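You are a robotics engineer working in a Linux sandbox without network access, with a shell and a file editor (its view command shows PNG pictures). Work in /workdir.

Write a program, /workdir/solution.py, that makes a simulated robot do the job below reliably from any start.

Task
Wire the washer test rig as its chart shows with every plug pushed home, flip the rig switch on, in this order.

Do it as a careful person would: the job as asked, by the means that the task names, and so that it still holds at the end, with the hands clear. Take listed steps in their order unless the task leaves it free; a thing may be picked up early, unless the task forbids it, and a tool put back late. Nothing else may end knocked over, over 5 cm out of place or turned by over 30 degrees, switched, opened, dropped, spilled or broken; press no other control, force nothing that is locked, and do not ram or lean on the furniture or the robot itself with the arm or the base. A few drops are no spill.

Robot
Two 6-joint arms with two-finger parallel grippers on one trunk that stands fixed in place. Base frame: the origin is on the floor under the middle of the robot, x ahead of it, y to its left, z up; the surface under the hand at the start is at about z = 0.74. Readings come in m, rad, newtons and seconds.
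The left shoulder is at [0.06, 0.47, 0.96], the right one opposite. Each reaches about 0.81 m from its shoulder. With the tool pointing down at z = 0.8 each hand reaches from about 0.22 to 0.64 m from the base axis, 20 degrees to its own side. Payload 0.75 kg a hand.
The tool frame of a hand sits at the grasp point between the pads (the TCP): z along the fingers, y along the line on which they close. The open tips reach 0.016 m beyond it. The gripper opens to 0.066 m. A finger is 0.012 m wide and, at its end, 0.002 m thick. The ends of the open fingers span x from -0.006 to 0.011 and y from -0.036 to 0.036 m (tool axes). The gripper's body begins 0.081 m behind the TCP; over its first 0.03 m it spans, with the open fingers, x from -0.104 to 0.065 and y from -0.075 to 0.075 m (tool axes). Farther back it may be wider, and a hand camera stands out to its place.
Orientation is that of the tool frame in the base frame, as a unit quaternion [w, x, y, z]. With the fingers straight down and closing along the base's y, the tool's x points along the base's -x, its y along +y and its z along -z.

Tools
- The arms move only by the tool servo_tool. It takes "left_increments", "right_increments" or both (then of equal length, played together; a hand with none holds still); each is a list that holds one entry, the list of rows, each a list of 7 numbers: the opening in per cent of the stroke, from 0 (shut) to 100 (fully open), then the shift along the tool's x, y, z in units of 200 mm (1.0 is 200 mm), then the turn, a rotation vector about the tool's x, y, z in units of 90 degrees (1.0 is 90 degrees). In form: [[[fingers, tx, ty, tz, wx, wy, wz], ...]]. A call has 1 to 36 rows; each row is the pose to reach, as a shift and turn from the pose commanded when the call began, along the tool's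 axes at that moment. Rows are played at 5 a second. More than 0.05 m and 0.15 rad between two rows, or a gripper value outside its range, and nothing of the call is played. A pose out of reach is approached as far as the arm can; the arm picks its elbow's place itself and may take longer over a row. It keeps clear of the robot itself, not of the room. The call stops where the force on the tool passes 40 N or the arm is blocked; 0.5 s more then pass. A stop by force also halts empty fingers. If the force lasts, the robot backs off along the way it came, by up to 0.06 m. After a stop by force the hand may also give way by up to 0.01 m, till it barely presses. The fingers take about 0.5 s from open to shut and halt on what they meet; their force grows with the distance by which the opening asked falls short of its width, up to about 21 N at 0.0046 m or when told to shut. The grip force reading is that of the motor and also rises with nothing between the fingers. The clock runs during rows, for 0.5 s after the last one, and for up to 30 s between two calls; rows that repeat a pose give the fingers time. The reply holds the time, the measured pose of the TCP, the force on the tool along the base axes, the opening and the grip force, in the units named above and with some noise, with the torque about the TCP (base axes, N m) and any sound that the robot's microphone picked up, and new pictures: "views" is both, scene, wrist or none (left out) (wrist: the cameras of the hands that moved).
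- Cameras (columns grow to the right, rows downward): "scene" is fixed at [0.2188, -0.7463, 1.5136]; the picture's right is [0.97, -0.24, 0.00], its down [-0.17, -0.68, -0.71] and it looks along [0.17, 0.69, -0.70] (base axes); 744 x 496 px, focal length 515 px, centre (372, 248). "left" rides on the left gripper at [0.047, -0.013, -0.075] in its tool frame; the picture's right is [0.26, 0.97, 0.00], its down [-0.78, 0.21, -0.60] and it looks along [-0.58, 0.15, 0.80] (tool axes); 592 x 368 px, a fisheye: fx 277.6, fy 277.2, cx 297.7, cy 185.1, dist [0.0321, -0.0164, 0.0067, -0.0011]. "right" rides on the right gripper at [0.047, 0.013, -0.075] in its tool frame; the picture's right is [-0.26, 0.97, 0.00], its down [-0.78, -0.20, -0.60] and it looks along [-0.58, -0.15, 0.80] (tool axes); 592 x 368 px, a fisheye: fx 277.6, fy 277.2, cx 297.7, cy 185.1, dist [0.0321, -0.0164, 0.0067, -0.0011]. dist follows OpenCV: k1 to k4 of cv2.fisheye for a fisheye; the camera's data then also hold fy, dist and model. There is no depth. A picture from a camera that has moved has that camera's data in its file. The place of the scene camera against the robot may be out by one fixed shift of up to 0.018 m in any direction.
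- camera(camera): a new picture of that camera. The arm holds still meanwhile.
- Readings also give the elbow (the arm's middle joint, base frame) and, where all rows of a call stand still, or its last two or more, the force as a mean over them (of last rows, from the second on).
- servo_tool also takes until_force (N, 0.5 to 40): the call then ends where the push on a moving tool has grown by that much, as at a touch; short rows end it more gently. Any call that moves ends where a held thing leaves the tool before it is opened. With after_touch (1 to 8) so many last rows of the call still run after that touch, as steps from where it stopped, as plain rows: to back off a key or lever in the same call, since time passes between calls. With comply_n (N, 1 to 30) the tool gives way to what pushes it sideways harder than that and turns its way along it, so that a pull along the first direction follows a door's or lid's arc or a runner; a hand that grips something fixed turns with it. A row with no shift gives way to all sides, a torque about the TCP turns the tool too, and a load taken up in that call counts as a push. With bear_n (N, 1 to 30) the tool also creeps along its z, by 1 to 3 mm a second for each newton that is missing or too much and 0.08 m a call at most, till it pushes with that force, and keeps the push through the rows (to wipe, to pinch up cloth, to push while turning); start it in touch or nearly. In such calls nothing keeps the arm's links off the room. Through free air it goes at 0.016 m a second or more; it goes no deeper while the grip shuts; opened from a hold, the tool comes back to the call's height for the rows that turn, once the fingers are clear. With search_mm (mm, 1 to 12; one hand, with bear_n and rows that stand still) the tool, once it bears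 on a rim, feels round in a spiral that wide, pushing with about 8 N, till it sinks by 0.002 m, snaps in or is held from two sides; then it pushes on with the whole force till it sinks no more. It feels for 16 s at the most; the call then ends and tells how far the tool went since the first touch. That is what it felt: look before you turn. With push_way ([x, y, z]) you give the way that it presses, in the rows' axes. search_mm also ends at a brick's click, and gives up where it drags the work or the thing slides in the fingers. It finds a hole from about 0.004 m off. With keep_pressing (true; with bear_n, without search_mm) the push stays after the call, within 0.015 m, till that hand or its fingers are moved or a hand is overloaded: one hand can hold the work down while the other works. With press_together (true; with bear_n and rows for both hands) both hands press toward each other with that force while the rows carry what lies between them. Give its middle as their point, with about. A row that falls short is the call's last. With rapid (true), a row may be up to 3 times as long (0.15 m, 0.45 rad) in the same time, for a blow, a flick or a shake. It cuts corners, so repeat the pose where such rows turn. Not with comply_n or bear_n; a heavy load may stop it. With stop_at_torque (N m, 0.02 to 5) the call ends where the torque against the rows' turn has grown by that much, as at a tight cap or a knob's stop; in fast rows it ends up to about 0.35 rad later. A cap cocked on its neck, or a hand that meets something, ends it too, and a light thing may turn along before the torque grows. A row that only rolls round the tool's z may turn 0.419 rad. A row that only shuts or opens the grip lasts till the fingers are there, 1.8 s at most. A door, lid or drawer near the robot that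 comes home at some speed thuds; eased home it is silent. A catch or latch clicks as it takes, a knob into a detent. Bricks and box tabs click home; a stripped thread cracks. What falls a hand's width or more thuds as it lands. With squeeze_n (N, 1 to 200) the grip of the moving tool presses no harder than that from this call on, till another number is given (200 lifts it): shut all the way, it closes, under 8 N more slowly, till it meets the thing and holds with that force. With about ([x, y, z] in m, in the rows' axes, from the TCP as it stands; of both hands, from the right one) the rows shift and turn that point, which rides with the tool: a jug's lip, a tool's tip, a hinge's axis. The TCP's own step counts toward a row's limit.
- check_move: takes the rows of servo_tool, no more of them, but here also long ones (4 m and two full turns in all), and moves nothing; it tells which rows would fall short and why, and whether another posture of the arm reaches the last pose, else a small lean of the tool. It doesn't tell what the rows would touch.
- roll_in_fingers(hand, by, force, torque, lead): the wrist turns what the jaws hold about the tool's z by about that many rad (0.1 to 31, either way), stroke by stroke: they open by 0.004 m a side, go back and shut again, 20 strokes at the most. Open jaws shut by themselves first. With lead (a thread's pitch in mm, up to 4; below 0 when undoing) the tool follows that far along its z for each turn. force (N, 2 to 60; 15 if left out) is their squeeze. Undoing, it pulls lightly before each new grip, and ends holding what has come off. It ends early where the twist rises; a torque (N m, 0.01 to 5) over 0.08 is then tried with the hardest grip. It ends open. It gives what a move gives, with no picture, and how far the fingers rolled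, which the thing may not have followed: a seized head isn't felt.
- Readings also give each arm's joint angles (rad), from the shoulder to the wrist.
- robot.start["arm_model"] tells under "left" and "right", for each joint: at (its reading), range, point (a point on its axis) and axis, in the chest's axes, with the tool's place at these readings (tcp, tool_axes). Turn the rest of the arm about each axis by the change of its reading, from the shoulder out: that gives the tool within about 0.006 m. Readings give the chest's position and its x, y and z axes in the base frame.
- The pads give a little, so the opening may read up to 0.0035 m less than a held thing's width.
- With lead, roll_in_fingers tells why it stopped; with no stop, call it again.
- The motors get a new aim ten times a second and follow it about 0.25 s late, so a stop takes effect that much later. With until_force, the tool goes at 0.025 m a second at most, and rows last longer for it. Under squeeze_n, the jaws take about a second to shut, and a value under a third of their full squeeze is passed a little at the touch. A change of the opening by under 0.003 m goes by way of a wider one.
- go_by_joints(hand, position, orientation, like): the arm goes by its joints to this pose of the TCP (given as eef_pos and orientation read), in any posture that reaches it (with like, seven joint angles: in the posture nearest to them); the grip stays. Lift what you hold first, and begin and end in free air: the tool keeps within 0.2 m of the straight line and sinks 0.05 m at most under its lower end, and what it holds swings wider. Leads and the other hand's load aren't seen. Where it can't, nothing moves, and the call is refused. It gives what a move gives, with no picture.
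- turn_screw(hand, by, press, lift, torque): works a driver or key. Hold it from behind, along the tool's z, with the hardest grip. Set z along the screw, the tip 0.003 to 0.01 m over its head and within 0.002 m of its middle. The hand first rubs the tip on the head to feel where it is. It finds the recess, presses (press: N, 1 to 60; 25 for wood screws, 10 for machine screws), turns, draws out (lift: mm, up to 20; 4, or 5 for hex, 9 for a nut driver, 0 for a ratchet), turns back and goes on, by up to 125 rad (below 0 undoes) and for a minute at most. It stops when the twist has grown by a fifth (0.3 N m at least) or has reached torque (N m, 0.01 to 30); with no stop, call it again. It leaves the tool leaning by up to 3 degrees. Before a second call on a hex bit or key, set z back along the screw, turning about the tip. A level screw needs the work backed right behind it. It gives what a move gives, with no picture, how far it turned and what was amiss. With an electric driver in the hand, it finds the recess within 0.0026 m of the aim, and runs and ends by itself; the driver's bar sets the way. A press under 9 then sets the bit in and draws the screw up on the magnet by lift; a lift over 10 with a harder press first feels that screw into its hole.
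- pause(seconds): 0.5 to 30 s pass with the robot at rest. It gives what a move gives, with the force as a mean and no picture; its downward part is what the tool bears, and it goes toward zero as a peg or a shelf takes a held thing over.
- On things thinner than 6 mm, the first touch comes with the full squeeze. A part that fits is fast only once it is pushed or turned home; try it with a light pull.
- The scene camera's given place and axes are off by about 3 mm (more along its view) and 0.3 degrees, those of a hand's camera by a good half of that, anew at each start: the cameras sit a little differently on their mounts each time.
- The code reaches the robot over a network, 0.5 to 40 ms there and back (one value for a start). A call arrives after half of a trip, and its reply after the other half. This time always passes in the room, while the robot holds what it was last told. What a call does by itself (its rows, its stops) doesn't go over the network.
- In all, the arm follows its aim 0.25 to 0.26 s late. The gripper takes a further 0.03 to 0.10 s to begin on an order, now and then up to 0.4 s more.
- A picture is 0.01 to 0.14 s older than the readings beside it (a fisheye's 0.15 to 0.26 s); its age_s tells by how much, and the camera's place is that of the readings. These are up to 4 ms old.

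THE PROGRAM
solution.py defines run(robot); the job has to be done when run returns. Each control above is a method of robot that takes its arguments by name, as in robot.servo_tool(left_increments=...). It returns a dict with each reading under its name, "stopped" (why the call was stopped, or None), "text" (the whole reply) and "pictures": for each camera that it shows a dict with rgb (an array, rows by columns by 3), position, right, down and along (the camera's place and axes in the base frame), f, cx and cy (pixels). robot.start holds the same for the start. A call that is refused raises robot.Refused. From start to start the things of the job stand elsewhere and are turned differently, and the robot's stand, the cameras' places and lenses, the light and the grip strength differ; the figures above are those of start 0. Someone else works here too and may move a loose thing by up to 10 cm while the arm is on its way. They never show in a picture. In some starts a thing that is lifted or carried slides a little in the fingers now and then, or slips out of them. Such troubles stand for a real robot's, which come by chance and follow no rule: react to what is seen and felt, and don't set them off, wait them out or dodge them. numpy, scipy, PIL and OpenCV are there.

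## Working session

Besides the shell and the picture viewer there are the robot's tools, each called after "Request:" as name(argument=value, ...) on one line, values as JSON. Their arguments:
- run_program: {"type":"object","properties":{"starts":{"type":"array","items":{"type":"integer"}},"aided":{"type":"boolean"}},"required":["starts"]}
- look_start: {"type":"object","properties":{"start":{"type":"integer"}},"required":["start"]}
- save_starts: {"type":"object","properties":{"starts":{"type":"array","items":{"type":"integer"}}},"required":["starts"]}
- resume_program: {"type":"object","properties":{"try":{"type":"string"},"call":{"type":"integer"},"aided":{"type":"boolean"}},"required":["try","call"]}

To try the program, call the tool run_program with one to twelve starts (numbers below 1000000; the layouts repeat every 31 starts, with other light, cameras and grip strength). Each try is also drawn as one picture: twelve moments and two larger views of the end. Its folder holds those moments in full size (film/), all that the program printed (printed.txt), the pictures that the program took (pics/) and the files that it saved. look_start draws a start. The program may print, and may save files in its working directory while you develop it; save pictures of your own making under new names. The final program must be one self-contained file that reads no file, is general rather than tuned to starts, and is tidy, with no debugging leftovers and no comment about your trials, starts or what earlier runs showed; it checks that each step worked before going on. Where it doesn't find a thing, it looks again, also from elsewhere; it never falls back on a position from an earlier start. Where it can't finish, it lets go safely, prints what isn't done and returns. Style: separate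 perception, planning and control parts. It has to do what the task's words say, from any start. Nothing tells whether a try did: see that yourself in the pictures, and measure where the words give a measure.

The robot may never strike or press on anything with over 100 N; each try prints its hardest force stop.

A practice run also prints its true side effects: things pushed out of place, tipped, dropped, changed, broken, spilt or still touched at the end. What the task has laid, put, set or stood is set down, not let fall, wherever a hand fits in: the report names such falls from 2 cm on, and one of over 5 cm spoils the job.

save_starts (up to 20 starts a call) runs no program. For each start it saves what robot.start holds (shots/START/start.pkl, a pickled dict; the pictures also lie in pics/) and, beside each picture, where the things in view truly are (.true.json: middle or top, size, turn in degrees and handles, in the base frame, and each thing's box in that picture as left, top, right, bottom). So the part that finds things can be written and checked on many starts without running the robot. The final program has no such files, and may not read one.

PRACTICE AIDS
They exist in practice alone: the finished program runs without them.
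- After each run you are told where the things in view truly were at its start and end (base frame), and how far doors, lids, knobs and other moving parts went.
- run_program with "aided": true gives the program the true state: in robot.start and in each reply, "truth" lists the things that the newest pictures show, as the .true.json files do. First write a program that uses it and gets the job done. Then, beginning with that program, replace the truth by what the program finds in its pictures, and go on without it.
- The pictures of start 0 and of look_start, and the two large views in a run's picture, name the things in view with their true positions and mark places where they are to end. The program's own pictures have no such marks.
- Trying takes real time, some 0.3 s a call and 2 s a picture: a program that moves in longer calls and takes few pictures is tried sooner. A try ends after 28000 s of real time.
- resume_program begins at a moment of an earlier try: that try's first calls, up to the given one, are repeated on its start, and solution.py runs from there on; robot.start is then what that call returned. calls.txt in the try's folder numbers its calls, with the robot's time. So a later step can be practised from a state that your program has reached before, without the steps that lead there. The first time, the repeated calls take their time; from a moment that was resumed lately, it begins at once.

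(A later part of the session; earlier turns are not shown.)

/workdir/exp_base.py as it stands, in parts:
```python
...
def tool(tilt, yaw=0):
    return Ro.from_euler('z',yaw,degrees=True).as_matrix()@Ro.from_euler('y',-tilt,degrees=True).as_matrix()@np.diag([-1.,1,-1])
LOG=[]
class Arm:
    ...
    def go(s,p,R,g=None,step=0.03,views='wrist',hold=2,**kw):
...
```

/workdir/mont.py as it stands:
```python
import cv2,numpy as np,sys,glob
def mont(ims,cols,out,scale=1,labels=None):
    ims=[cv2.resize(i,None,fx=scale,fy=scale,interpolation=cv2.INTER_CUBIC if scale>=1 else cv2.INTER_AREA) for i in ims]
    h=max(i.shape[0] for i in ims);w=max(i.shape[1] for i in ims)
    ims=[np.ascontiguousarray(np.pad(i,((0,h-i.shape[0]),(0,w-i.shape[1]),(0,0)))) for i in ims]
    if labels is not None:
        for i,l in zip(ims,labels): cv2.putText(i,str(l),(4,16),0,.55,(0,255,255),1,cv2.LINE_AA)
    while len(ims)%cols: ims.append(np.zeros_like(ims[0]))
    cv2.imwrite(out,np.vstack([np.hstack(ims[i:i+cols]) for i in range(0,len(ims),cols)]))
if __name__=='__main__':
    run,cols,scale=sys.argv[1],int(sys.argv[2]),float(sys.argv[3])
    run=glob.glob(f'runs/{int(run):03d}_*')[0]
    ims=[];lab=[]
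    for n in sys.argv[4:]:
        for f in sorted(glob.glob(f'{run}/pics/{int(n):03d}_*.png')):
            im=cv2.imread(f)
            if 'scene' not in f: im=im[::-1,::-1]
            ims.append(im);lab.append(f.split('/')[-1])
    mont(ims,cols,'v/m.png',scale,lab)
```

```bash
cd /workdir && python3 -c "
import pickle,cv2,numpy as np
from mont import mont
L=pickle.load(open('runs/004_start0/log.pkl','rb'))
ims=[]
for k in (20,22,31):
    im=L[k][3]['pictures']['left']['rgb'][::-1,::-1][155:285,235:345].astype(np.float32)
    ims.append(np.clip(255*(im[...,::-1]/200)**.55,0,255).astype(np.uint8))
for k in (20,22,31):
    im=L[k][3]['pictures']['left']['rgb'][::-1,::-1][155:285,235:345].astype(np.float32)
    s=(im[...,0]-im[...,1])/(im.max(2)+10)
    ims.append(np.dstack([np.clip(s*330,0,255).astype(np.uint8)]*3))
mont(ims,3,'v/m.png',5)
im=L[31][3]['pictures']['left']['rgb'][::-1,::-1]
print(im[176:192,305]); print(im[232,252:266])
"
```

```text
[[11 10  9]
 [12 11 10]
 [ 9  7  6]
 [33 31 29]
 [42 41 38]
 [35 34 32]
 [23 21 20]
 [43 40 38]
 [50 46 44]
 [46 43 41]
 [41 37 35]
 [48 37 34]
 [53 31 28]
 [51 19 16]
 [49 12 10]
 [50 13 11]]
[[48 35 24]
 [61 40 31]
 [56 23 16]
 [54 14  9]
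 [56 12  9]
 [53 11  8]
 [52 11  8]
 [51 11  8]
 [51 11  8]
 [51 12  9]
 [49 13 11]
 [39  6  5]
 [37  6  5]
 [36  6  5]]
```

View /workdir/v/m.png

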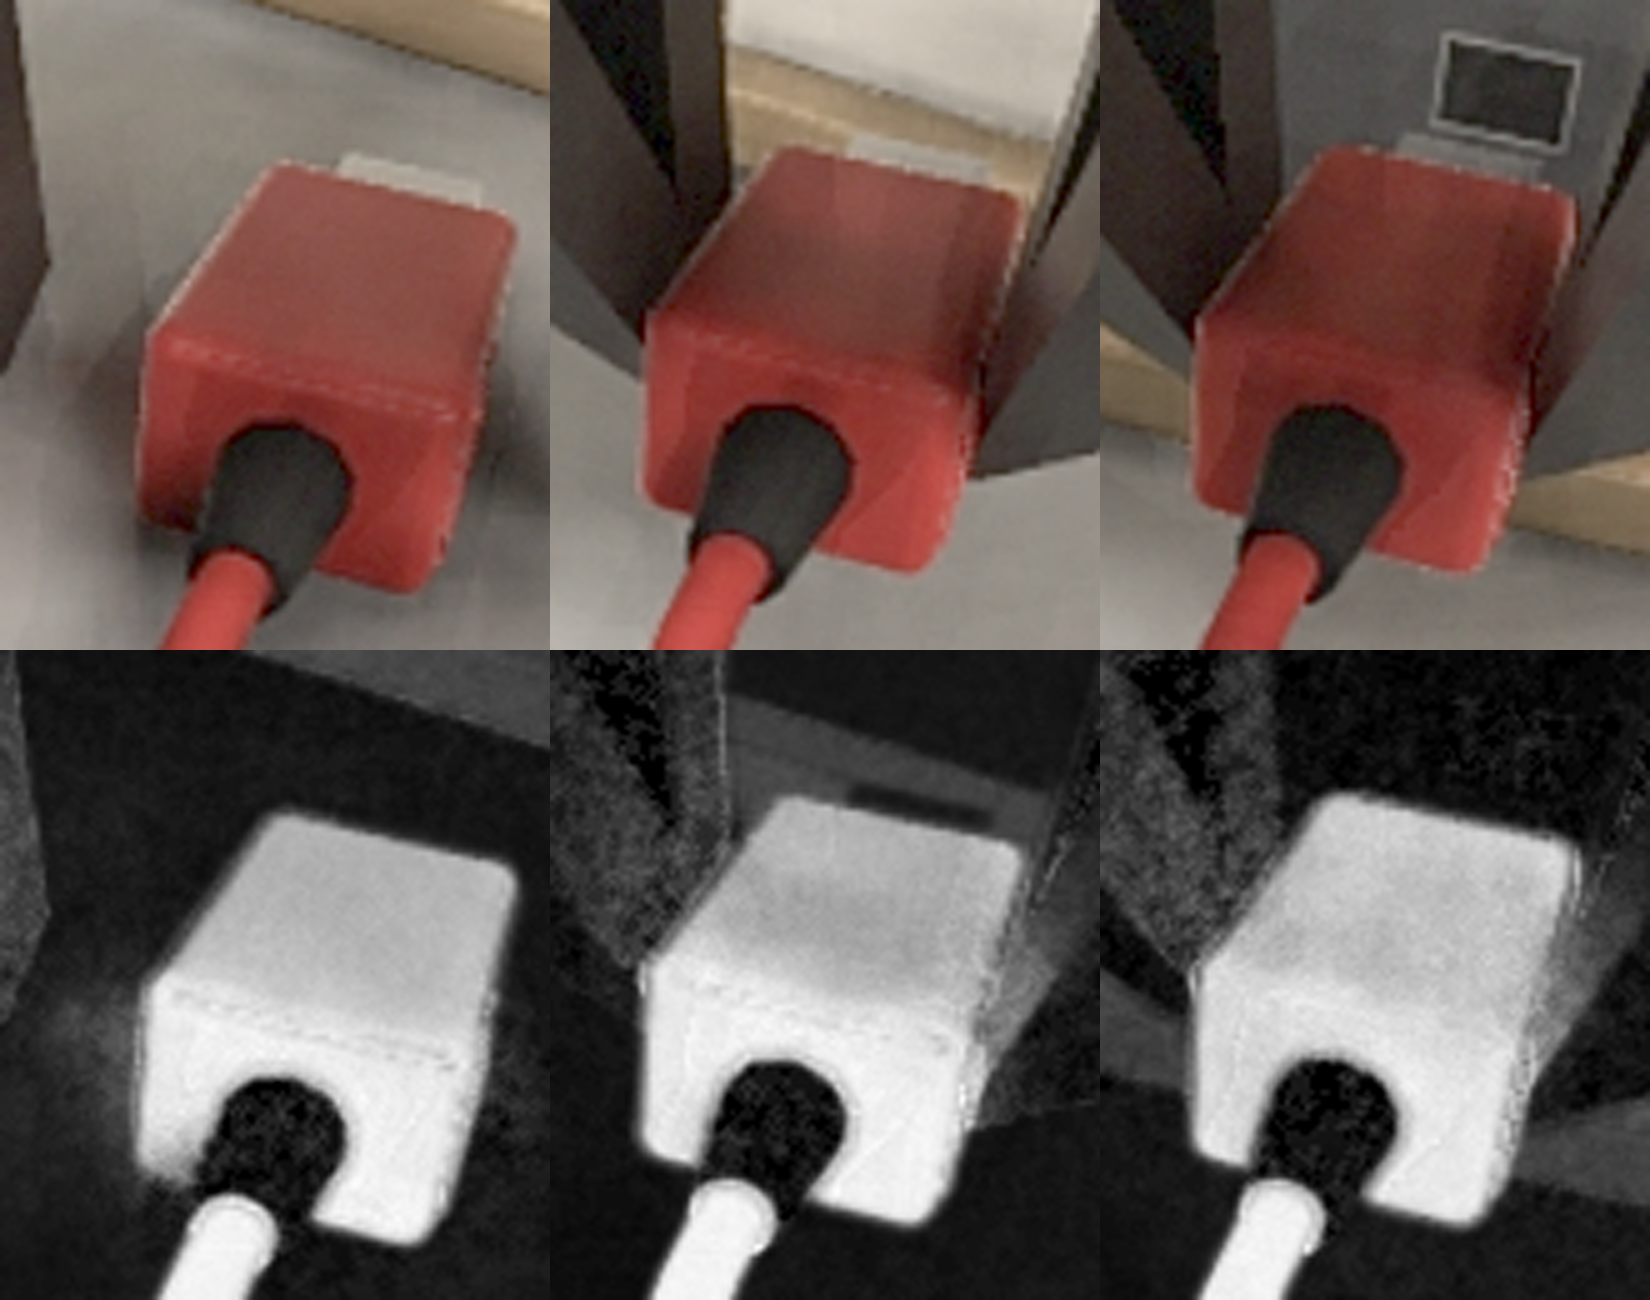

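```bash
cd /workdir && cat > solution.py <<'EOF'
import sys,os; sys.path.insert(0,'/workdir')
from exp_base import *
def run(robot):
    S=robot.start;i=int(os.getcwd().split('start')[-1])
    rg=pickle.load(open('/workdir/rigs0.pkl','rb'));x0,y0=(rg[i,'left'][0]+rg[i,'right'][0])[:2]/2
    L,R=Arm(robot,'left'),Arm(robot,'right')
    for A in (L,R):
        m=S['arm_model'][A.h];A.p=np.array(m['tcp'])+S['chest position'];A.R=Ro.from_matrix(np.array(m['tool_axes']).T).as_matrix()
    R.go([0.33,-0.35,1.0],tool(10),views='none');L.go([0.33,0.35,1.0],tool(10),views='none')
    for A,s in ((L,1),(R,-1)):
        A.go([0.36,s*0.2,0.96],tool(35),0,hold=3)
        A.go([0.42,y0+s*.02,0.99],tool(45),100,hold=3)
        for x,y,z,t,yaw,g in [(.38,.02,.88,40,0,0),(.36,.1,.85,30,-15,30),(.36,0,.80,40,15,30),(.42,.03,.80,40,-10,30),(x0-.06,.06,.81,40,0,30),(x0-.05,.12,.81,30,0,30),(x0-.07,.12,.86,25,0,30),(.40,.15,.80,20,20,60),(.34,.15,.84,20,0,60)]:
            A.go([x,s*y,z],tool(t,yaw),g,hold=3)
        for y in (.195,.295,.395):
            A.go([x0-.07,y0+s*y,.87],tool(15),0,hold=3)
            A.go([x0-.045,y0+s*y,.81],tool(12),30,hold=3)
        for x,y,z,t,yaw,g in [(.40,.42,.88,8,-15,0),(.42,.36,.81,8,15,60),(.35,.3,.9,10,0,0),(.38,.25,.81,10,-20,60),(.38,.25,.92,20,0,0)]:
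            A.go([x,y0+s*y,z],tool(t,yaw),g,hold=3)
        A.go([0.33,s*0.35,1.0],tool(10),hold=3)
    pickle.dump((S,LOG),open('log.pkl','wb'))
EOF
```

```text
(no output)
```

Request:
run_program(starts=[2,5,14,22])

```text
start 2: the program ran to its end; ended at 94 s after 48 calls; force stops 0; side effects: none; picture: runs/006_start2/film.png
truly, at the start (base frame, m): blue lead middle [0.286, 0.291, 0.723]; blue plug middle [0.418, 0.099, 0.748], turned -90.0 degrees; blue plug middle [0.406, 0.498, 0.748], turned -84.0 degrees; green lead middle [0.368, 0.272, 0.743]; green plug middle [0.483, 0.139, 0.748], turned -84.0 degrees; green plug middle [0.45, 0.428, 0.748], turned -84.0 degrees; red lead middle [0.395, 0.287, 0.743]; red plug middle [0.473, 0.206, 0.748], turned -84.0 degrees; red plug middle [0.454, 0.384, 0.748], turned -84.0 degrees; yellow lead middle [0.384, -0.216, 0.743]; yellow plug middle [0.428, -0.111, 0.748], turned -75.0 degrees; yellow plug middle [0.474, -0.285, 0.748], turned -75.0 degrees; orange lead middle [0.314, -0.2, 0.743]; orange plug middle [0.395, -0.044, 0.748], turned -83.0 degrees; orange plug middle [0.429, -0.332, 0.748], turned -83.0 degrees; purple lead middle [0.307, -0.189, 0.743]
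truly, at the end (base frame, m): blue lead middle [0.286, 0.291, 0.723]; blue plug middle [0.418, 0.099, 0.748], turned -90.0 degrees; blue plug middle [0.406, 0.498, 0.748], turned -84.0 degrees; green lead middle [0.368, 0.272, 0.743]; green plug middle [0.483, 0.139, 0.748], turned -84.0 degrees; green plug middle [0.45, 0.428, 0.748], turned -84.0 degrees; red lead middle [0.395, 0.287, 0.743]; red plug middle [0.473, 0.206, 0.748], turned -84.0 degrees; red plug middle [0.454, 0.384, 0.748], turned -84.0 degrees; yellow lead middle [0.384, -0.216, 0.743]; yellow plug middle [0.428, -0.111, 0.748], turned -75.0 degrees; yellow plug middle [0.474, -0.285, 0.748], turned -75.0 degrees; orange lead middle [0.314, -0.2, 0.743]; orange plug middle [0.395, -0.044, 0.748], turned -83.0 degrees; orange plug middle [0.429, -0.332, 0.748], turned -83.0 degrees; purple lead middle [0.307, -0.189, 0.743]
 -200.  960.] err [-1.3 -2.1  2.6] deg [ 0.21  0.45 -0.29] [-5.1, -6.5, -1.1] 0.0 25.9 None 
26 right [420.   16.8 990. ] err [-0.2 -0.5  3.1] deg [ 0.28  0.23 -0.38] [-4.1, -9.2, -1.5] 0.0659 0.0 None 
27 right [380. -20. 880.] err [  1.4  -1.3 -13. ] deg [-1.12  0.74 -0.28] [4.5, 11.8, -2.5] 0.0001 23.9 None 
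28 right [ 360. -100.  850.] err [-0.9  1.8 -7. ] deg [-0.84  0.41  0.12] [3.6, 8.0, -4.0] 0.0201 0.1 None 
29 right [360.   0. 800.] err [ 1.7 -2.8  3.6] deg [ 0.21  0.2  -0.86] [-3.0, -8.5, 3.1] 0.0201 0.1 None 
30 right [420. -30. 800.] err [-0.5  0.6  2.7] deg [-0.03 -0.03  0.34] [-4.9, -11.0, 2.4] 0.0201 0.0 None 
31 right [473.9 -60.  810. ] err [ -2.1  -0.6 -16. ] deg [-1.13  0.85  0.08] [5.8, 10.7, -4.1] 0.0201 0.1 None 
32 right [ 483.9 -120.   810. ] err [ -3.7   0.4 -14.3] deg [-0.77  0.93 -0.21] [6.9, 7.9, -4.1] 0.0201 0.0 None 
33 right [ 463.9 -120.   860. ] err [ -3.3  -2.8 -17.9] deg [-1.22  1.57  0.2 ] [-1.3, -1.4, -5.8] 0.0201 0.0 None 
34 right [ 400. -150.  800.] err [-2.2 -0.6 -8.3] deg [-0.36  0.9  -0.28] [6.8, 7.8, -3.8] 0.04 0.2 None 
35 right [ 340. -150.  840.] err [ 0.6  1.1 -8.2] deg [-0.13  0.55  0.09] [5.9, 7.0, -3.4] 0.04 0.1 None 
36 right [ 463.9 -158.2  870. ] err [-2.8  1.7  4.2] deg [ 0.57 -0.06  0.07] [-9.6, -7.0, -1.0] 0.0 25.6 None 
37 right [ 488.9 -158.2  810. ] err [-4.1  0.6  1.8] deg [0.11 0.29 0.01] [-6.8, -5.3, 1.7] 0.0201 0.0 None 
38 right [ 463.9 -258.2  870. ] err [-2.2  1.2 -9.8] deg [-0.11  1.45 -0.01] [7.8, 5.7, -2.2] 0.0001 25.7 None 
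39 right [ 488.9 -258.2  810. ] err [-4.   2.3  1.4] deg [ 0.35  0.52 -0.08] [-7.5, -4.0, 1.1] 0.0201 0.0 None 
40 right [ 463.9 -358.2  870. ] err [-1.1  4.  -8.5] deg [ 0.47  1.45 -0.05] [8.3, 3.8, -1.6] 0.0 25.9 None 
41 right [ 488.9 -358.2  810. ] err [-2.8  3.9  0. ] deg [0.91 0.29 0.1 ] [-7.5, -2.6, 1.3] 0.0198 0.0 None 
42 right [ 400.  -383.2  880. ] err [ 0.2  1.4 -6.4] deg [0.56 0.76 0.29] [8.2, 1.5, -3.7] 0.0 26.0 None 
43 right [ 420.  -323.2  810. ] err [-3.   1.8  2. ] deg [ 0.77  0.35 -0.19] [-6.1, -2.8, 1.8] 0.0399 0.1 None 
44 right [ 350.  -263.2  900. ] err [-3.6 -1.8 -7.9] deg [-0.13  1.17  0.22] [0.4, 0.2, -5.0] 0.0 25.7 None 
45 right [ 380.  -213.2  810. ] err [-1.8 -1.   1.1] deg [ 0.52  0.12 -0.19] [-5.3, -5.3, 3.5] 0.0397 0.1 None 
46 right [ 380.  -213.2  920. ] err [-1.4 -1.2 -6.4] deg [ 0.21  0.77 -0.54] [5.5, 3.5, -2.7] 0.0 25.5 None 
47 right [ 330. -350. 1000.] err [ 2.3  1.7 -3.1] deg [0.57 0.36 0.05] [6.1, 4.1, 0.5] 0.0 26.2 None

start 5: the program ran to its end; ended at 93 s after 48 calls; force stops 0; side effects: none; picture: runs/006_start5/film.png
truly, at the start (base frame, m): blue lead middle [0.249, 0.285, 0.743]; blue plug middle [0.382, 0.088, 0.748], turned -89.0 degrees; blue plug middle [0.372, 0.488, 0.748], turned -89.0 degrees; green lead middle [0.325, 0.269, 0.743]; green plug middle [0.428, 0.127, 0.748], turned -88.0 degrees; green plug middle [0.419, 0.417, 0.748], turned -88.0 degrees; red lead middle [0.282, 0.297, 0.744]; red plug middle [0.36, 0.214, 0.748], turned -84.0 degrees; red plug middle [0.342, 0.393, 0.748], turned -84.0 degrees; yellow lead middle [0.261, -0.097, 0.745]; yellow plug middle [0.329, -0.007, 0.748], turned -90.0 degrees; yellow plug middle [0.331, -0.187, 0.748], turned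 -90.0 degrees; orange lead middle [0.294, -0.212, 0.743]; orange plug middle [0.37, -0.054, 0.748], turned -81.0 degrees; orange plug middle [0.414, -0.34, 0.748], turned -84.0 degrees; purple lead middle [0.215, -0.17, 0.715]
truly, at the end (base frame, m): blue lead middle [0.249, 0.285, 0.743]; blue plug middle [0.382, 0.088, 0.748], turned -89.0 degrees; blue plug middle [0.372, 0.488, 0.748], turned -89.0 degrees; green lead middle [0.325, 0.269, 0.743]; green plug middle [0.428, 0.127, 0.748], turned -88.0 degrees; green plug middle [0.419, 0.417, 0.748], turned -88.0 degrees; red lead middle [0.282, 0.297, 0.744]; red plug middle [0.36, 0.214, 0.748], turned -84.0 degrees; red plug middle [0.342, 0.393, 0.748], turned -84.0 degrees; yellow lead middle [0.261, -0.097, 0.745]; yellow plug middle [0.329, -0.007, 0.748], turned -90.0 degrees; yellow plug middle [0.331, -0.187, 0.748], turned -90.0 degrees; orange lead middle [0.294, -0.212, 0.743]; orange plug middle [0.37, -0.054, 0.748], turned -81.0 degrees; orange plug middle [0.414, -0.34, 0.748], turned -84.0 degrees; purple lead middle [0.215, -0.17, 0.715]
ht [ 360. -200.  960.] err [-1.6 -3.1  1.7] deg [ 0.21  0.2  -0.29] [-3.7, -6.1, 0.0] 0.0001 25.4 None 
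26 right [420.   30.3 990. ] err [-0.6 -1.3  2.3] deg [ 0.51  0.08 -0.04] [-4.9, -14.2, -3.2] 0.0661 0.1 None 
27 right [380. -20. 880.] err [  0.5  -2.2 -14.8] deg [-1.51  0.74 -0.55] [3.8, 10.3, -2.1] 0.0 22.8 None 
28 right [ 360. -100.  850.] err [-1.7 -0.7 -9.7] deg [-1.38  0.62  0.45] [4.0, 9.0, -3.1] 0.0203 0.0 None 
29 right [360.   0. 800.] err [ 0.9 -1.3  4.6] deg [ 0.3   0.21 -0.46] [-3.6, -7.1, 3.3] 0.0203 0.1 None 
30 right [420. -30. 800.] err [-0.7  1.8  4.6] deg [ 0.46 -0.29  0.29] [-4.1, -9.0, 2.3] 0.0203 0.0 None 
31 right [429. -60. 810.] err [ -2.6  -1.8 -15. ] deg [-1.18  0.99 -0.43] [5.2, 9.0, -5.0] 0.0203 0.0 None 
32 right [ 439. -120.  810.] err [ -2.6   0.3 -12.2] deg [-1.    1.04 -0.27] [5.3, 8.4, -3.8] 0.0203 0.1 None 
33 right [ 419. -120.  860.] err [ -1.   -3.4 -15. ] deg [-1.01  0.99 -0.22] [1.7, 0.4, -5.9] 0.0203 0.1 None 
34 right [ 400. -150.  800.] err [-0.2  1.1 -3.3] deg [-0.22  0.21 -0.39] [3.9, 4.7, -1.4] 0.0399 0.0 None 
35 right [ 340. -150.  840.] err [ 0.7 -0.9 -7.3] deg [-0.36  0.55  0.05] [4.7, 5.8, -4.7] 0.0399 0.0 None 
36 right [ 419.  -144.7  870. ] err [-2.1  1.3  3.7] deg [ 0.67 -0.4   0.2 ] [-6.5, -6.0, -0.1] 0.0 25.0 None 
37 right [ 444.  -144.7  810. ] err [-3.   1.1  4.4] deg [0.11 0.07 0.01] [-6.7, -5.2, 2.6] 0.0199 0.1 None 
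38 right [ 419.  -244.7  870. ] err [-3.1  1.5 -8.5] deg [-0.14  1.33  0.21] [5.9, 5.2, -2.5] 0.0 25.1 None 
39 right [ 444.  -244.7  810. ] err [-3.4  1.5  4.1] deg [ 0.48  0.07 -0.18] [-6.0, -4.0, 2.9] 0.0202 0.1 None 
40 right [ 419.  -344.7  870. ] err [-0.6  3.4 -5.4] deg [0.55 0.99 0.19] [7.3, 3.9, -4.0] 0.0003 25.2 None 
41 right [ 444.  -344.7  810. ] err [-3.6  2.6  3. ] deg [0.44 0.29 0.16] [-5.2, -2.4, 3.4] 0.02 0.1 None 
42 right [ 400.  -369.7  880. ] err [-0.7  2.8 -6.3] deg [0.36 1.02 0.27] [6.4, 3.4, -2.4] 0.0 25.0 None 
43 right [ 420.  -309.7  810. ] err [-1.1  1.5  2.9] deg [ 0.81  0.01 -0.2 ] [-6.4, -3.7, 1.3] 0.0399 0.0 None 
44 right [ 350.  -249.7  900. ] err [-3.  -1.8 -8.9] deg [-0.45  1.17 -0.15] [1.3, -0.1, -5.7] 0.0 25.0 None 
45 right [ 380.  -199.7  810. ] err [-1.6 -0.4  4.1] deg [0.3  0.28 0.01] [-4.7, -5.4, 2.7] 0.0402 0.1 None 
46 right [ 380.  -199.7  920. ] err [ 0.1  1.1 -7.4] deg [-0.32  0.77 -0.17] [6.5, 5.3, -3.1] 0.0001 25.2 None 
47 right [ 330. -350. 1000.] err [-0.4  1.3 -2.6] deg [0.44 0.6  0.27] [1.7, 1.1, -2.7] 0.0001 24.6 None

start 14: the program ran to its end; ended at 93 s after 48 calls; force stops 0; side effects: none; picture: runs/006_start14/film.png
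truly, at the start (base frame, m): blue lead middle [0.239, 0.207, 0.742]; blue plug middle [0.336, -0.012, 0.748], turned -102.0 degrees; blue plug middle [0.398, 0.383, 0.748], turned -99.0 degrees; green lead middle [0.257, 0.234, 0.743]; green plug middle [0.301, 0.064, 0.748], turned -114.0 degrees; green plug middle [0.4, 0.334, 0.748], turned -111.0 degrees; red lead middle [0.334, 0.158, 0.743]; red plug middle [0.426, 0.091, 0.748], turned -74.0 degrees; red plug middle [0.375, 0.264, 0.748], turned -74.0 degrees; yellow lead middle [0.337, -0.288, 0.743]; yellow plug middle [0.418, -0.208, 0.748], turned -98.0 degrees; yellow plug middle [0.393, -0.386, 0.748], turned -98.0 degrees; orange lead middle [0.255, -0.236, 0.744]; orange plug middle [0.392, -0.133, 0.748], turned -112.0 degrees; orange plug middle [0.302, -0.409, 0.748], turned -112.0 degrees; purple lead middle [0.282, -0.278, 0.743]
truly, at the end (base frame, m): blue lead middle [0.239, 0.207, 0.742]; blue plug middle [0.336, -0.012, 0.748], turned -102.0 degrees; blue plug middle [0.398, 0.383, 0.748], turned -99.0 degrees; green lead middle [0.257, 0.234, 0.743]; green plug middle [0.301, 0.064, 0.748], turned -114.0 degrees; green plug middle [0.4, 0.334, 0.748], turned -111.0 degrees; red lead middle [0.334, 0.158, 0.743]; red plug middle [0.426, 0.091, 0.748], turned -74.0 degrees; red plug middle [0.375, 0.264, 0.748], turned -74.0 degrees; yellow lead middle [0.337, -0.288, 0.743]; yellow plug middle [0.418, -0.208, 0.748], turned -98.0 degrees; yellow plug middle [0.393, -0.386, 0.748], turned -98.0 degrees; orange lead middle [0.255, -0.236, 0.744]; orange plug middle [0.392, -0.133, 0.748], turned -112.0 degrees; orange plug middle [0.302, -0.409, 0.748], turned -112.0 degrees; purple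 lead middle [0.282, -0.278, 0.743]
ght [ 360. -200.  960.] err [-0.5 -4.1  2.8] deg [ 0.29  0.31 -0.15] [-4.2, -5.9, -0.2] 0.0 19.1 None 
26 right [420.  -79.7 990. ] err [-2.4 -1.5  3.5] deg [ 0.66  0.23 -0.1 ] [-4.5, -9.6, -0.8] 0.066 0.0 None 
27 right [380. -20. 880.] err [ 1.9 -2.9  4. ] deg [-0.07 -0.35 -0.15] [-4.3, -8.5, 1.8] 0.0 17.2 None 
28 right [ 360. -100.  850.] err [ -0.8   0.6 -11.9] deg [-1.07  0.58  0.18] [4.1, 7.2, -5.5] 0.0201 0.1 None 
29 right [360.   0. 800.] err [ 2.4 -0.9  4.5] deg [ 0.12 -0.33 -0.42] [-3.4, -7.0, 3.0] 0.0201 0.1 None 
30 right [420. -30. 800.] err [0.1 2.  3.8] deg [ 0.04 -0.04  0.49] [-5.7, -8.4, 1.9] 0.0201 0.0 None 
31 right [416.8 -60.  810. ] err [ -2.   -1.1 -16.3] deg [-1.33  1.1  -0.36] [4.7, 9.9, -5.2] 0.0201 0.1 None 
32 right [ 426.8 -120.   810. ] err [ -3.4  -0.7 -14.8] deg [-1.05  1.18 -0.05] [5.5, 7.4, -5.2] 0.0201 0.0 None 
33 right [ 406.8 -120.   860. ] err [ -2.1  -3.2 -17.4] deg [-1.31  1.21  0.06] [0.7, 0.1, -4.8] 0.0201 0.2 None 
34 right [ 400. -150.  800.] err [-2.2  1.7 -1.2] deg [ 0.2   0.27 -0.18] [2.7, 3.3, -1.5] 0.0399 0.1 None 
35 right [ 340. -150.  840.] err [-0.9  0.7 -9.6] deg [-0.81  0.66 -0.03] [4.5, 6.6, -4.4] 0.0399 0.1 None 
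36 right [ 406.8 -254.7  870. ] err [ -4.3   1.  -11. ] deg [-0.37  1.56  0.18] [0.9, 1.6, -4.6] 0.0 18.5 None 
37 right [ 431.8 -254.7  810. ] err [-2.6  2.2  3.6] deg [0.57 0.18 0.06] [-6.2, -3.8, 3.2] 0.0201 0.1 None 
38 right [ 406.8 -354.7  870. ] err [-1.1  1.5 -8.7] deg [ 0.24  1.22 -0.08] [6.0, 3.3, -4.2] 0.0 19.2 None 
39 right [ 431.8 -354.7  810. ] err [-4.8  1.   0.8] deg [0.68 0.18 0.07] [-6.4, -2.4, 3.4] 0.0201 0.1 None 
40 right [ 406.8 -454.7  870. ] err [-0.3  4.1 -8.3] deg [0.89 1.45 0.23] [8.1, 1.4, -4.2] 0.0 19.0 None 
41 right [ 431.8 -454.7  810. ] err [-3.9  4.4 -0.5] deg [ 0.92  0.18 -0.02] [-5.7, 0.4, 2.1] 0.02 0.2 None 
42 right [ 400.  -479.7  880. ] err [ -4.6   3.2 -11.4] deg [1.03 1.62 0.08] [2.6, -0.4, -6.8] 0.0 19.1 None 
43 right [ 420.  -419.7  810. ] err [-2.5  3.1  3.1] deg [ 0.97  0.49 -0.06] [-6.0, -1.1, 3.0] 0.0402 0.0 None 
44 right [ 350.  -359.7  900. ] err [ 1.  -0.4 -4.5] deg [0.57 0.82 0.05] [7.4, 3.1, -2.6] 0.0 18.6 None 
45 right [ 380.  -309.7  810. ] err [-3.4  0.9  3.5] deg [ 0.53  0.12 -0.3 ] [-6.2, -3.7, 2.3] 0.0401 0.0 None 
46 right [ 380.  -309.7  920. ] err [-1.8  0.6 -7.4] deg [ 0.06  1.11 -0.34] [7.7, 4.4, -1.3] 0.0 18.9 None 
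47 right [ 330. -350. 1000.] err [-2.6  2.1 -6.6] deg [-0.1   0.94 -0.12] [2.1, 1.3, -5.5] 0.0 18.8 None

start 22: the program ran to its end; ended at 94 s after 48 calls; force stops 0; side effects: none; picture: runs/006_start22/film.png
truly, at the start (base frame, m): blue lead middle [0.253, 0.15, 0.707]; blue plug middle [0.411, -0.019, 0.748], turned -83.0 degrees; blue plug middle [0.326, 0.372, 0.748], turned -76.0 degrees; green lead middle [0.297, 0.174, 0.743]; green plug middle [0.395, 0.028, 0.748], turned -90.0 degrees; green plug middle [0.396, 0.318, 0.748], turned -90.0 degrees; red lead middle [0.378, 0.168, 0.743]; red plug middle [0.433, 0.07, 0.748], turned -98.0 degrees; red plug middle [0.459, 0.248, 0.748], turned -98.0 degrees; yellow lead middle [0.381, -0.282, 0.743]; yellow plug middle [0.46, -0.201, 0.748], turned -97.0 degrees; yellow plug middle [0.439, -0.38, 0.748], turned -97.0 degrees; orange lead middle [0.342, -0.282, 0.744]; orange plug middle [0.424, -0.15, 0.748], turned -100.0 degrees; orange plug middle [0.456, -0.437, 0.748], turned -99.0 degrees; purple lead middle [0.32, -0.278, 0.743]
truly, at the end (base frame, m): blue lead middle [0.253, 0.15, 0.707]; blue plug middle [0.411, -0.019, 0.748], turned -83.0 degrees; blue plug middle [0.326, 0.372, 0.748], turned -76.0 degrees; green lead middle [0.297, 0.174, 0.743]; green plug middle [0.395, 0.028, 0.748], turned -90.0 degrees; green plug middle [0.396, 0.318, 0.748], turned -90.0 degrees; red lead middle [0.378, 0.168, 0.743]; red plug middle [0.433, 0.07, 0.748], turned -98.0 degrees; red plug middle [0.459, 0.248, 0.748], turned -98.0 degrees; yellow lead middle [0.381, -0.282, 0.743]; yellow plug middle [0.46, -0.201, 0.748], turned -97.0 degrees; yellow plug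 middle [0.439, -0.38, 0.748], turned -97.0 degrees; orange lead middle [0.342, -0.282, 0.744]; orange plug middle [0.424, -0.15, 0.748], turned -100.0 degrees; orange plug middle [0.456, -0.437, 0.748], turned -99.0 degrees; purple lead middle [0.32, -0.278, 0.743]
360. -200.  960.] err [-0.4 -3.1  2.7] deg [ 0.32  0.09 -0.26] [-2.7, -5.2, 0.1] 0.0001 21.8 None 
26 right [420.  -52.1 990. ] err [-0.6 -2.4  4.1] deg [-0.02 -0.18 -0.26] [-0.5, -3.5, 1.6] 0.0659 0.0 None 
27 right [380. -20. 880.] err [ 1.3 -1.4  5.2] deg [ 0.15 -0.6  -0.07] [-0.3, -1.7, 2.1] 0.0 24.4 None 
28 right [ 360. -100.  850.] err [  0.6  -0.4 -11.3] deg [-1.58  0.4   0.17] [5.7, 9.1, -4.1] 0.02 0.1 None 
29 right [360.   0. 800.] err [ 2.6 -2.4  3. ] deg [-0.12 -0.47 -0.4 ] [-3.0, -7.6, 3.0] 0.02 0.0 None 
30 right [420. -30. 800.] err [0.2 0.2 2.9] deg [-0.08 -0.28  0.09] [-4.7, -8.8, 2.5] 0.02 0.2 None 
31 right [486.7 -60.  810. ] err [ -3.   -2.4 -19.8] deg [-1.48  0.85 -0.29] [5.2, 8.7, -5.0] 0.02 0.1 None 
32 right [ 496.7 -120.   810. ] err [ -3.9  -0.7 -17.4] deg [-1.25  0.82 -0.22] [6.5, 7.9, -3.9] 0.02 0.1 None 
33 right [ 476.7 -120.   860. ] err [ -3.   -3.5 -18.9] deg [-1.59  1.35 -0.24] [0.4, -0.1, -3.7] 0.02 0.0 None 
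34 right [ 400. -150.  800.] err [ -1.1  -3.8 -10.9] deg [-1.1   0.65 -0.53] [6.1, 6.9, -4.7] 0.04 0.1 None 
35 right [ 340. -150.  840.] err [ 0.7 -2.1 -8.3] deg [-1.    0.42 -0.29] [5.0, 6.2, -4.8] 0.04 0.0 None 
36 right [ 476.7 -227.1  870. ] err [-2.1  0.8  3.6] deg [ 0.45 -0.17  0.06] [-6.2, -4.1, 0.2] 0.0 25.2 None 
37 right [ 501.7 -227.1  810. ] err [-4.4  0.1  4.3] deg [0.23 0.07 0.02] [-6.3, -3.6, 2.9] 0.0202 0.0 None 
38 right [ 476.7 -327.1  870. ] err [-1.7  2.2 -9.1] deg [-0.1   1.45 -0.13] [8.3, 4.2, -2.3] 0.0002 24.6 None 
39 right [ 501.7 -327.1  810. ] err [-2.1  2.6  3.6] deg [ 0.58 -0.06 -0.05] [-7.8, -2.2, 1.1] 0.0202 0.1 None 
40 right [ 476.7 -427.1  870. ] err [-0.5  3.4 -7.8] deg [ 0.58  1.22 -0.04] [7.9, 1.4, -4.4] 0.0002 25.7 None 
41 right [ 501.7 -427.1  810. ] err [-3.7  2.2  1.6] deg [0.46 0.18 0.05] [-7.7, -0.3, 2.7] 0.02 0.1 None 
42 right [ 400.  -452.1  880. ] err [ 0.1  2.9 -6.8] deg [0.57 0.87 0.29] [7.9, 1.7, -4.4] 0.0001 25.1 None 
43 right [ 420.  -392.1  810. ] err [-0.7 -0.5  2.5] deg [ 0.69  0.11 -0.32] [-5.8, -1.1, 2.1] 0.0401 0.1 None 
44 right [ 350.  -332.1  900. ] err [ 0.9 -0.6 -4.9] deg [-0.12  0.71  0.1 ] [6.3, 2.5, -3.1] 0.0 24.8 None 
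45 right [ 380.  -282.1  810. ] err [-1.1  0.3  3.6] deg [ 0.31 -0.31  0.03] [-4.8, -3.9, 2.4] 0.0403 0.1 None 
46 right [ 380.  -282.1  920. ] err [-0.2 -1.3 -6.9] deg [-0.26  0.89 -0.51] [3.5, 1.6, -4.5] 0.0002 25.2 None 
47 right [ 330. -350. 1000.] err [-1.  -1.8 -6.8] deg [-0.47  0.94  0.07] [1.6, 3.1, -5.3] 0.0002 24.3 None
```

```bash
cd /workdir; ls -la; ls runs; cat exp_base.py; cat kin0.py; cat solution.py
```

```text
total 141708
drwxr-xr-x  9 agent agent      4096 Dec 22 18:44 .
drwxr-xr-x 22 root  root       4096 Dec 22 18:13 ..
-rw-r--r--  1 agent agent 114460689 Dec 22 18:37 D.pkl
drwxr-xr-x  2 agent agent      4096 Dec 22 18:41 __pycache__
-rw-r--r--  1 agent agent       789 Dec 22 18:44 an5.py
-rw-r--r--  1 agent agent      1644 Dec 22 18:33 exp_base.py
-rw-r--r--  1 agent agent      1275 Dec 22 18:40 fing.py
-rw-r--r--  1 agent agent      1813 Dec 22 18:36 fitfont.py
-rw-r--r--  1 agent agent      1223 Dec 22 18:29 geo.py
-rw-r--r--  1 agent agent      2315 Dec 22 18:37 glob0.py
-rw-r--r--  1 agent agent      1324 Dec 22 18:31 kin0.py
-rw-r--r--  1 agent agent      7601 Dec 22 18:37 loc0.py
-rw-r--r--  1 agent agent       308 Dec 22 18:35 ml.py
-rw-r--r--  1 agent agent      1063 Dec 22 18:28 mont.py
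-rw-r--r--  1 agent agent       631 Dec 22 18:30 ortho0.py
-rw-r--r--  1 agent agent      1485 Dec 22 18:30 ortho1.py
drwxr-xr-x  2 agent agent      4096 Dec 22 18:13 pics
-rw-r--r--  1 agent agent       312 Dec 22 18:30 rig0.pkl
-rw-r--r--  1 agent agent      6378 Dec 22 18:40 rigs0.pkl
drwxr-xr-x  9 agent agent      4096 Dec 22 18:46 runs
-rw-r--r--  1 agent agent  30535609 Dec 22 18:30 sfm.pkl
-rw-r--r--  1 agent agent      3257 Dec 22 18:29 sfm.py
drwxr-xr-x 33 agent agent      4096 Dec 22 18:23 shots
-rw-r--r--  1 agent agent      1390 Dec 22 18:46 solution.py
drwxr-xr-x  2 agent agent      4096 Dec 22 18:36 src
drwxr-xr-x  3 agent agent      4096 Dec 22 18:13 start0
drwxr-xr-x  2 agent agent      4096 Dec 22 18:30 v
003_start0
004_start0
005_start1
006_start14
006_start2
006_start22
006_start5
import numpy as np, pickle, os, sys, time
from scipy.spatial.transform import Rotation as Ro
np.set_printoptions(suppress=True,linewidth=200,precision=2)
def quat(q): return Ro.from_quat([q[1],q[2],q[3],q[0]]).as_matrix()
def tool(tilt, yaw=0):
    return Ro.from_euler('z',yaw,degrees=True).as_matrix()@Ro.from_euler('y',-tilt,degrees=True).as_matrix()@np.diag([-1.,1,-1])
LOG=[]
class Arm:
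    def __init__(s,robot,h):
        s.r=robot;s.h=h;s.p=np.array(robot.start[h+'_eef_pos']);s.R=quat(robot.start[h+'_orientation']);s.g=100
    def go(s,p,R,g=None,step=0.03,views='wrist',hold=2,**kw):
        g=s.g if g is None else g
        d=s.R.T@(np.array(p)-s.p); w=Ro.from_matrix(s.R.T@R).as_rotvec()
        n=max(1,int(np.ceil(max(np.linalg.norm(d)/step,np.linalg.norm(w)/0.12))))
        rows=[[g,*(d*k/n/0.2),*(w*k/n/(np.pi/2))] for k in list(range(1,n+1))+[n]*hold]
        rows=[[float(x) for x in r] for r in rows]
        t=time.time()
        o=s.r.servo_tool(**{s.h+'_increments':[rows]},views=views,**kw)
        s.p=np.array(p,float);s.R=R;s.g=g
        e=np.array(o[s.h+'_eef_pos'])-s.p
        print(len(LOG),s.h,np.round(np.array(p)*1000,1),'err',np.round(e*1000,1),'deg',np.round(np.degrees(Ro.from_matrix(quat(o[s.h+'_orientation'])@R.T).as_rotvec()),2),o[s.h+'_force'],o[s.h+'_opening'],o[s.h+'_grip_force'],o['stopped'],o['text'].split('chest axes')[1][55:])
        LOG.append((s.h,s.p.copy(),s.R.copy(),o));s.o=o
        return o
    def to(s,p,R,g=None,n=2,**kw):
        s.go(p,R,g,views='none',**kw)
        for k in range(n):
            s.go(s.p+np.array(p)-s.o[s.h+'_eef_pos'],R,views='wrist' if k==n-1 else 'none')
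import pickle,numpy as np
from scipy.spatial.transform import Rotation as Ro
from scipy.optimize import least_squares
np.set_printoptions(suppress=True,linewidth=200,precision=2)
S=pickle.load(open('shots/0/start.pkl','rb'))
def quat(q): return Ro.from_quat([q[1],q[2],q[3],q[0]]).as_matrix()
J=[0,1,3,4,5,6]
def fk(h,q,S=S):
    m=S['arm_model'][h];p=np.array(m['tcp']);R=np.array(m['tool_axes']).T
    for k in reversed(range(6)):
        j=J[k];a=np.array(m['axis'][j]);a/=np.linalg.norm(a);c=np.array(m['point'][j]);T=Ro.from_rotvec(a*(q[k]-m['at'][j])).as_matrix()
        p=c+T@(p-c);R=T@R
    return p+S['chest position'],R
def ik(h,p,R,q0,S=S):
    def r(q):
        a,b=fk(h,q,S);return np.r_[a-p,.2*Ro.from_matrix(b@R.T).as_rotvec()]
    return least_squares(r,q0).x
if __name__=='__main__':
  LOG=pickle.load(open('runs/003_start0/log.pkl','rb'));last={}
  for k,(h,p,R,o) in enumerate(LOG):
    q=np.array(o[h+'_joint angles'])[J];a,b=fk(h,q)
    cam=o['pictures'][h];Rc=np.array([cam['right'],cam['down'],cam['along']]).T;Rt=quat(o[h+'_orientation'])
    if k<13 or 22<k<26: print(h,'fk err',(a-o[h+'_eef_pos'])*1000,'q-qc mrad',(q-ik(h,p,R,q))*1000,'dq',(q-last.get(h,q))*1000, 'cam',Rt.T@(cam['position']-o[h+'_eef_pos'])*1000)
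    if k in (13,14,26): print(o['text'].split('chest axes')[1], q)
    last[h]=q
import sys,os; sys.path.insert(0,'/workdir')
from exp_base import *
def run(robot):
    S=robot.start;i=int(os.getcwd().split('start')[-1])
    rg=pickle.load(open('/workdir/rigs0.pkl','rb'));x0,y0=(rg[i,'left'][0]+rg[i,'right'][0])[:2]/2
    L,R=Arm(robot,'left'),Arm(robot,'right')
    for A in (L,R):
        m=S['arm_model'][A.h];A.p=np.array(m['tcp'])+S['chest position'];A.R=Ro.from_matrix(np.array(m['tool_axes']).T).as_matrix()
    R.go([0.33,-0.35,1.0],tool(10),views='none');L.go([0.33,0.35,1.0],tool(10),views='none')
    for A,s in ((L,1),(R,-1)):
        A.go([0.36,s*0.2,0.96],tool(35),0,hold=3)
        A.go([0.42,y0+s*.02,0.99],tool(45),100,hold=3)
        for x,y,z,t,yaw,g in [(.38,.02,.88,40,0,0),(.36,.1,.85,30,-15,30),(.36,0,.80,40,15,30),(.42,.03,.80,40,-10,30),(x0-.06,.06,.81,40,0,30),(x0-.05,.12,.81,30,0,30),(x0-.07,.12,.86,25,0,30),(.40,.15,.80,20,20,60),(.34,.15,.84,20,0,60)]:
            A.go([x,s*y,z],tool(t,yaw),g,hold=3)
        for y in (.195,.295,.395):
            A.go([x0-.07,y0+s*y,.87],tool(15),0,hold=3)
            A.go([x0-.045,y0+s*y,.81],tool(12),30,hold=3)
        for x,y,z,t,yaw,g in [(.40,.42,.88,8,-15,0),(.42,.36,.81,8,15,60),(.35,.3,.9,10,0,0),(.38,.25,.81,10,-20,60),(.38,.25,.92,20,0,0)]:
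            A.go([x,y0+s*y,z],tool(t,yaw),g,hold=3)
        A.go([0.33,s*0.35,1.0],tool(10),hold=3)
    pickle.dump((S,LOG),open('log.pkl','wb'))
```

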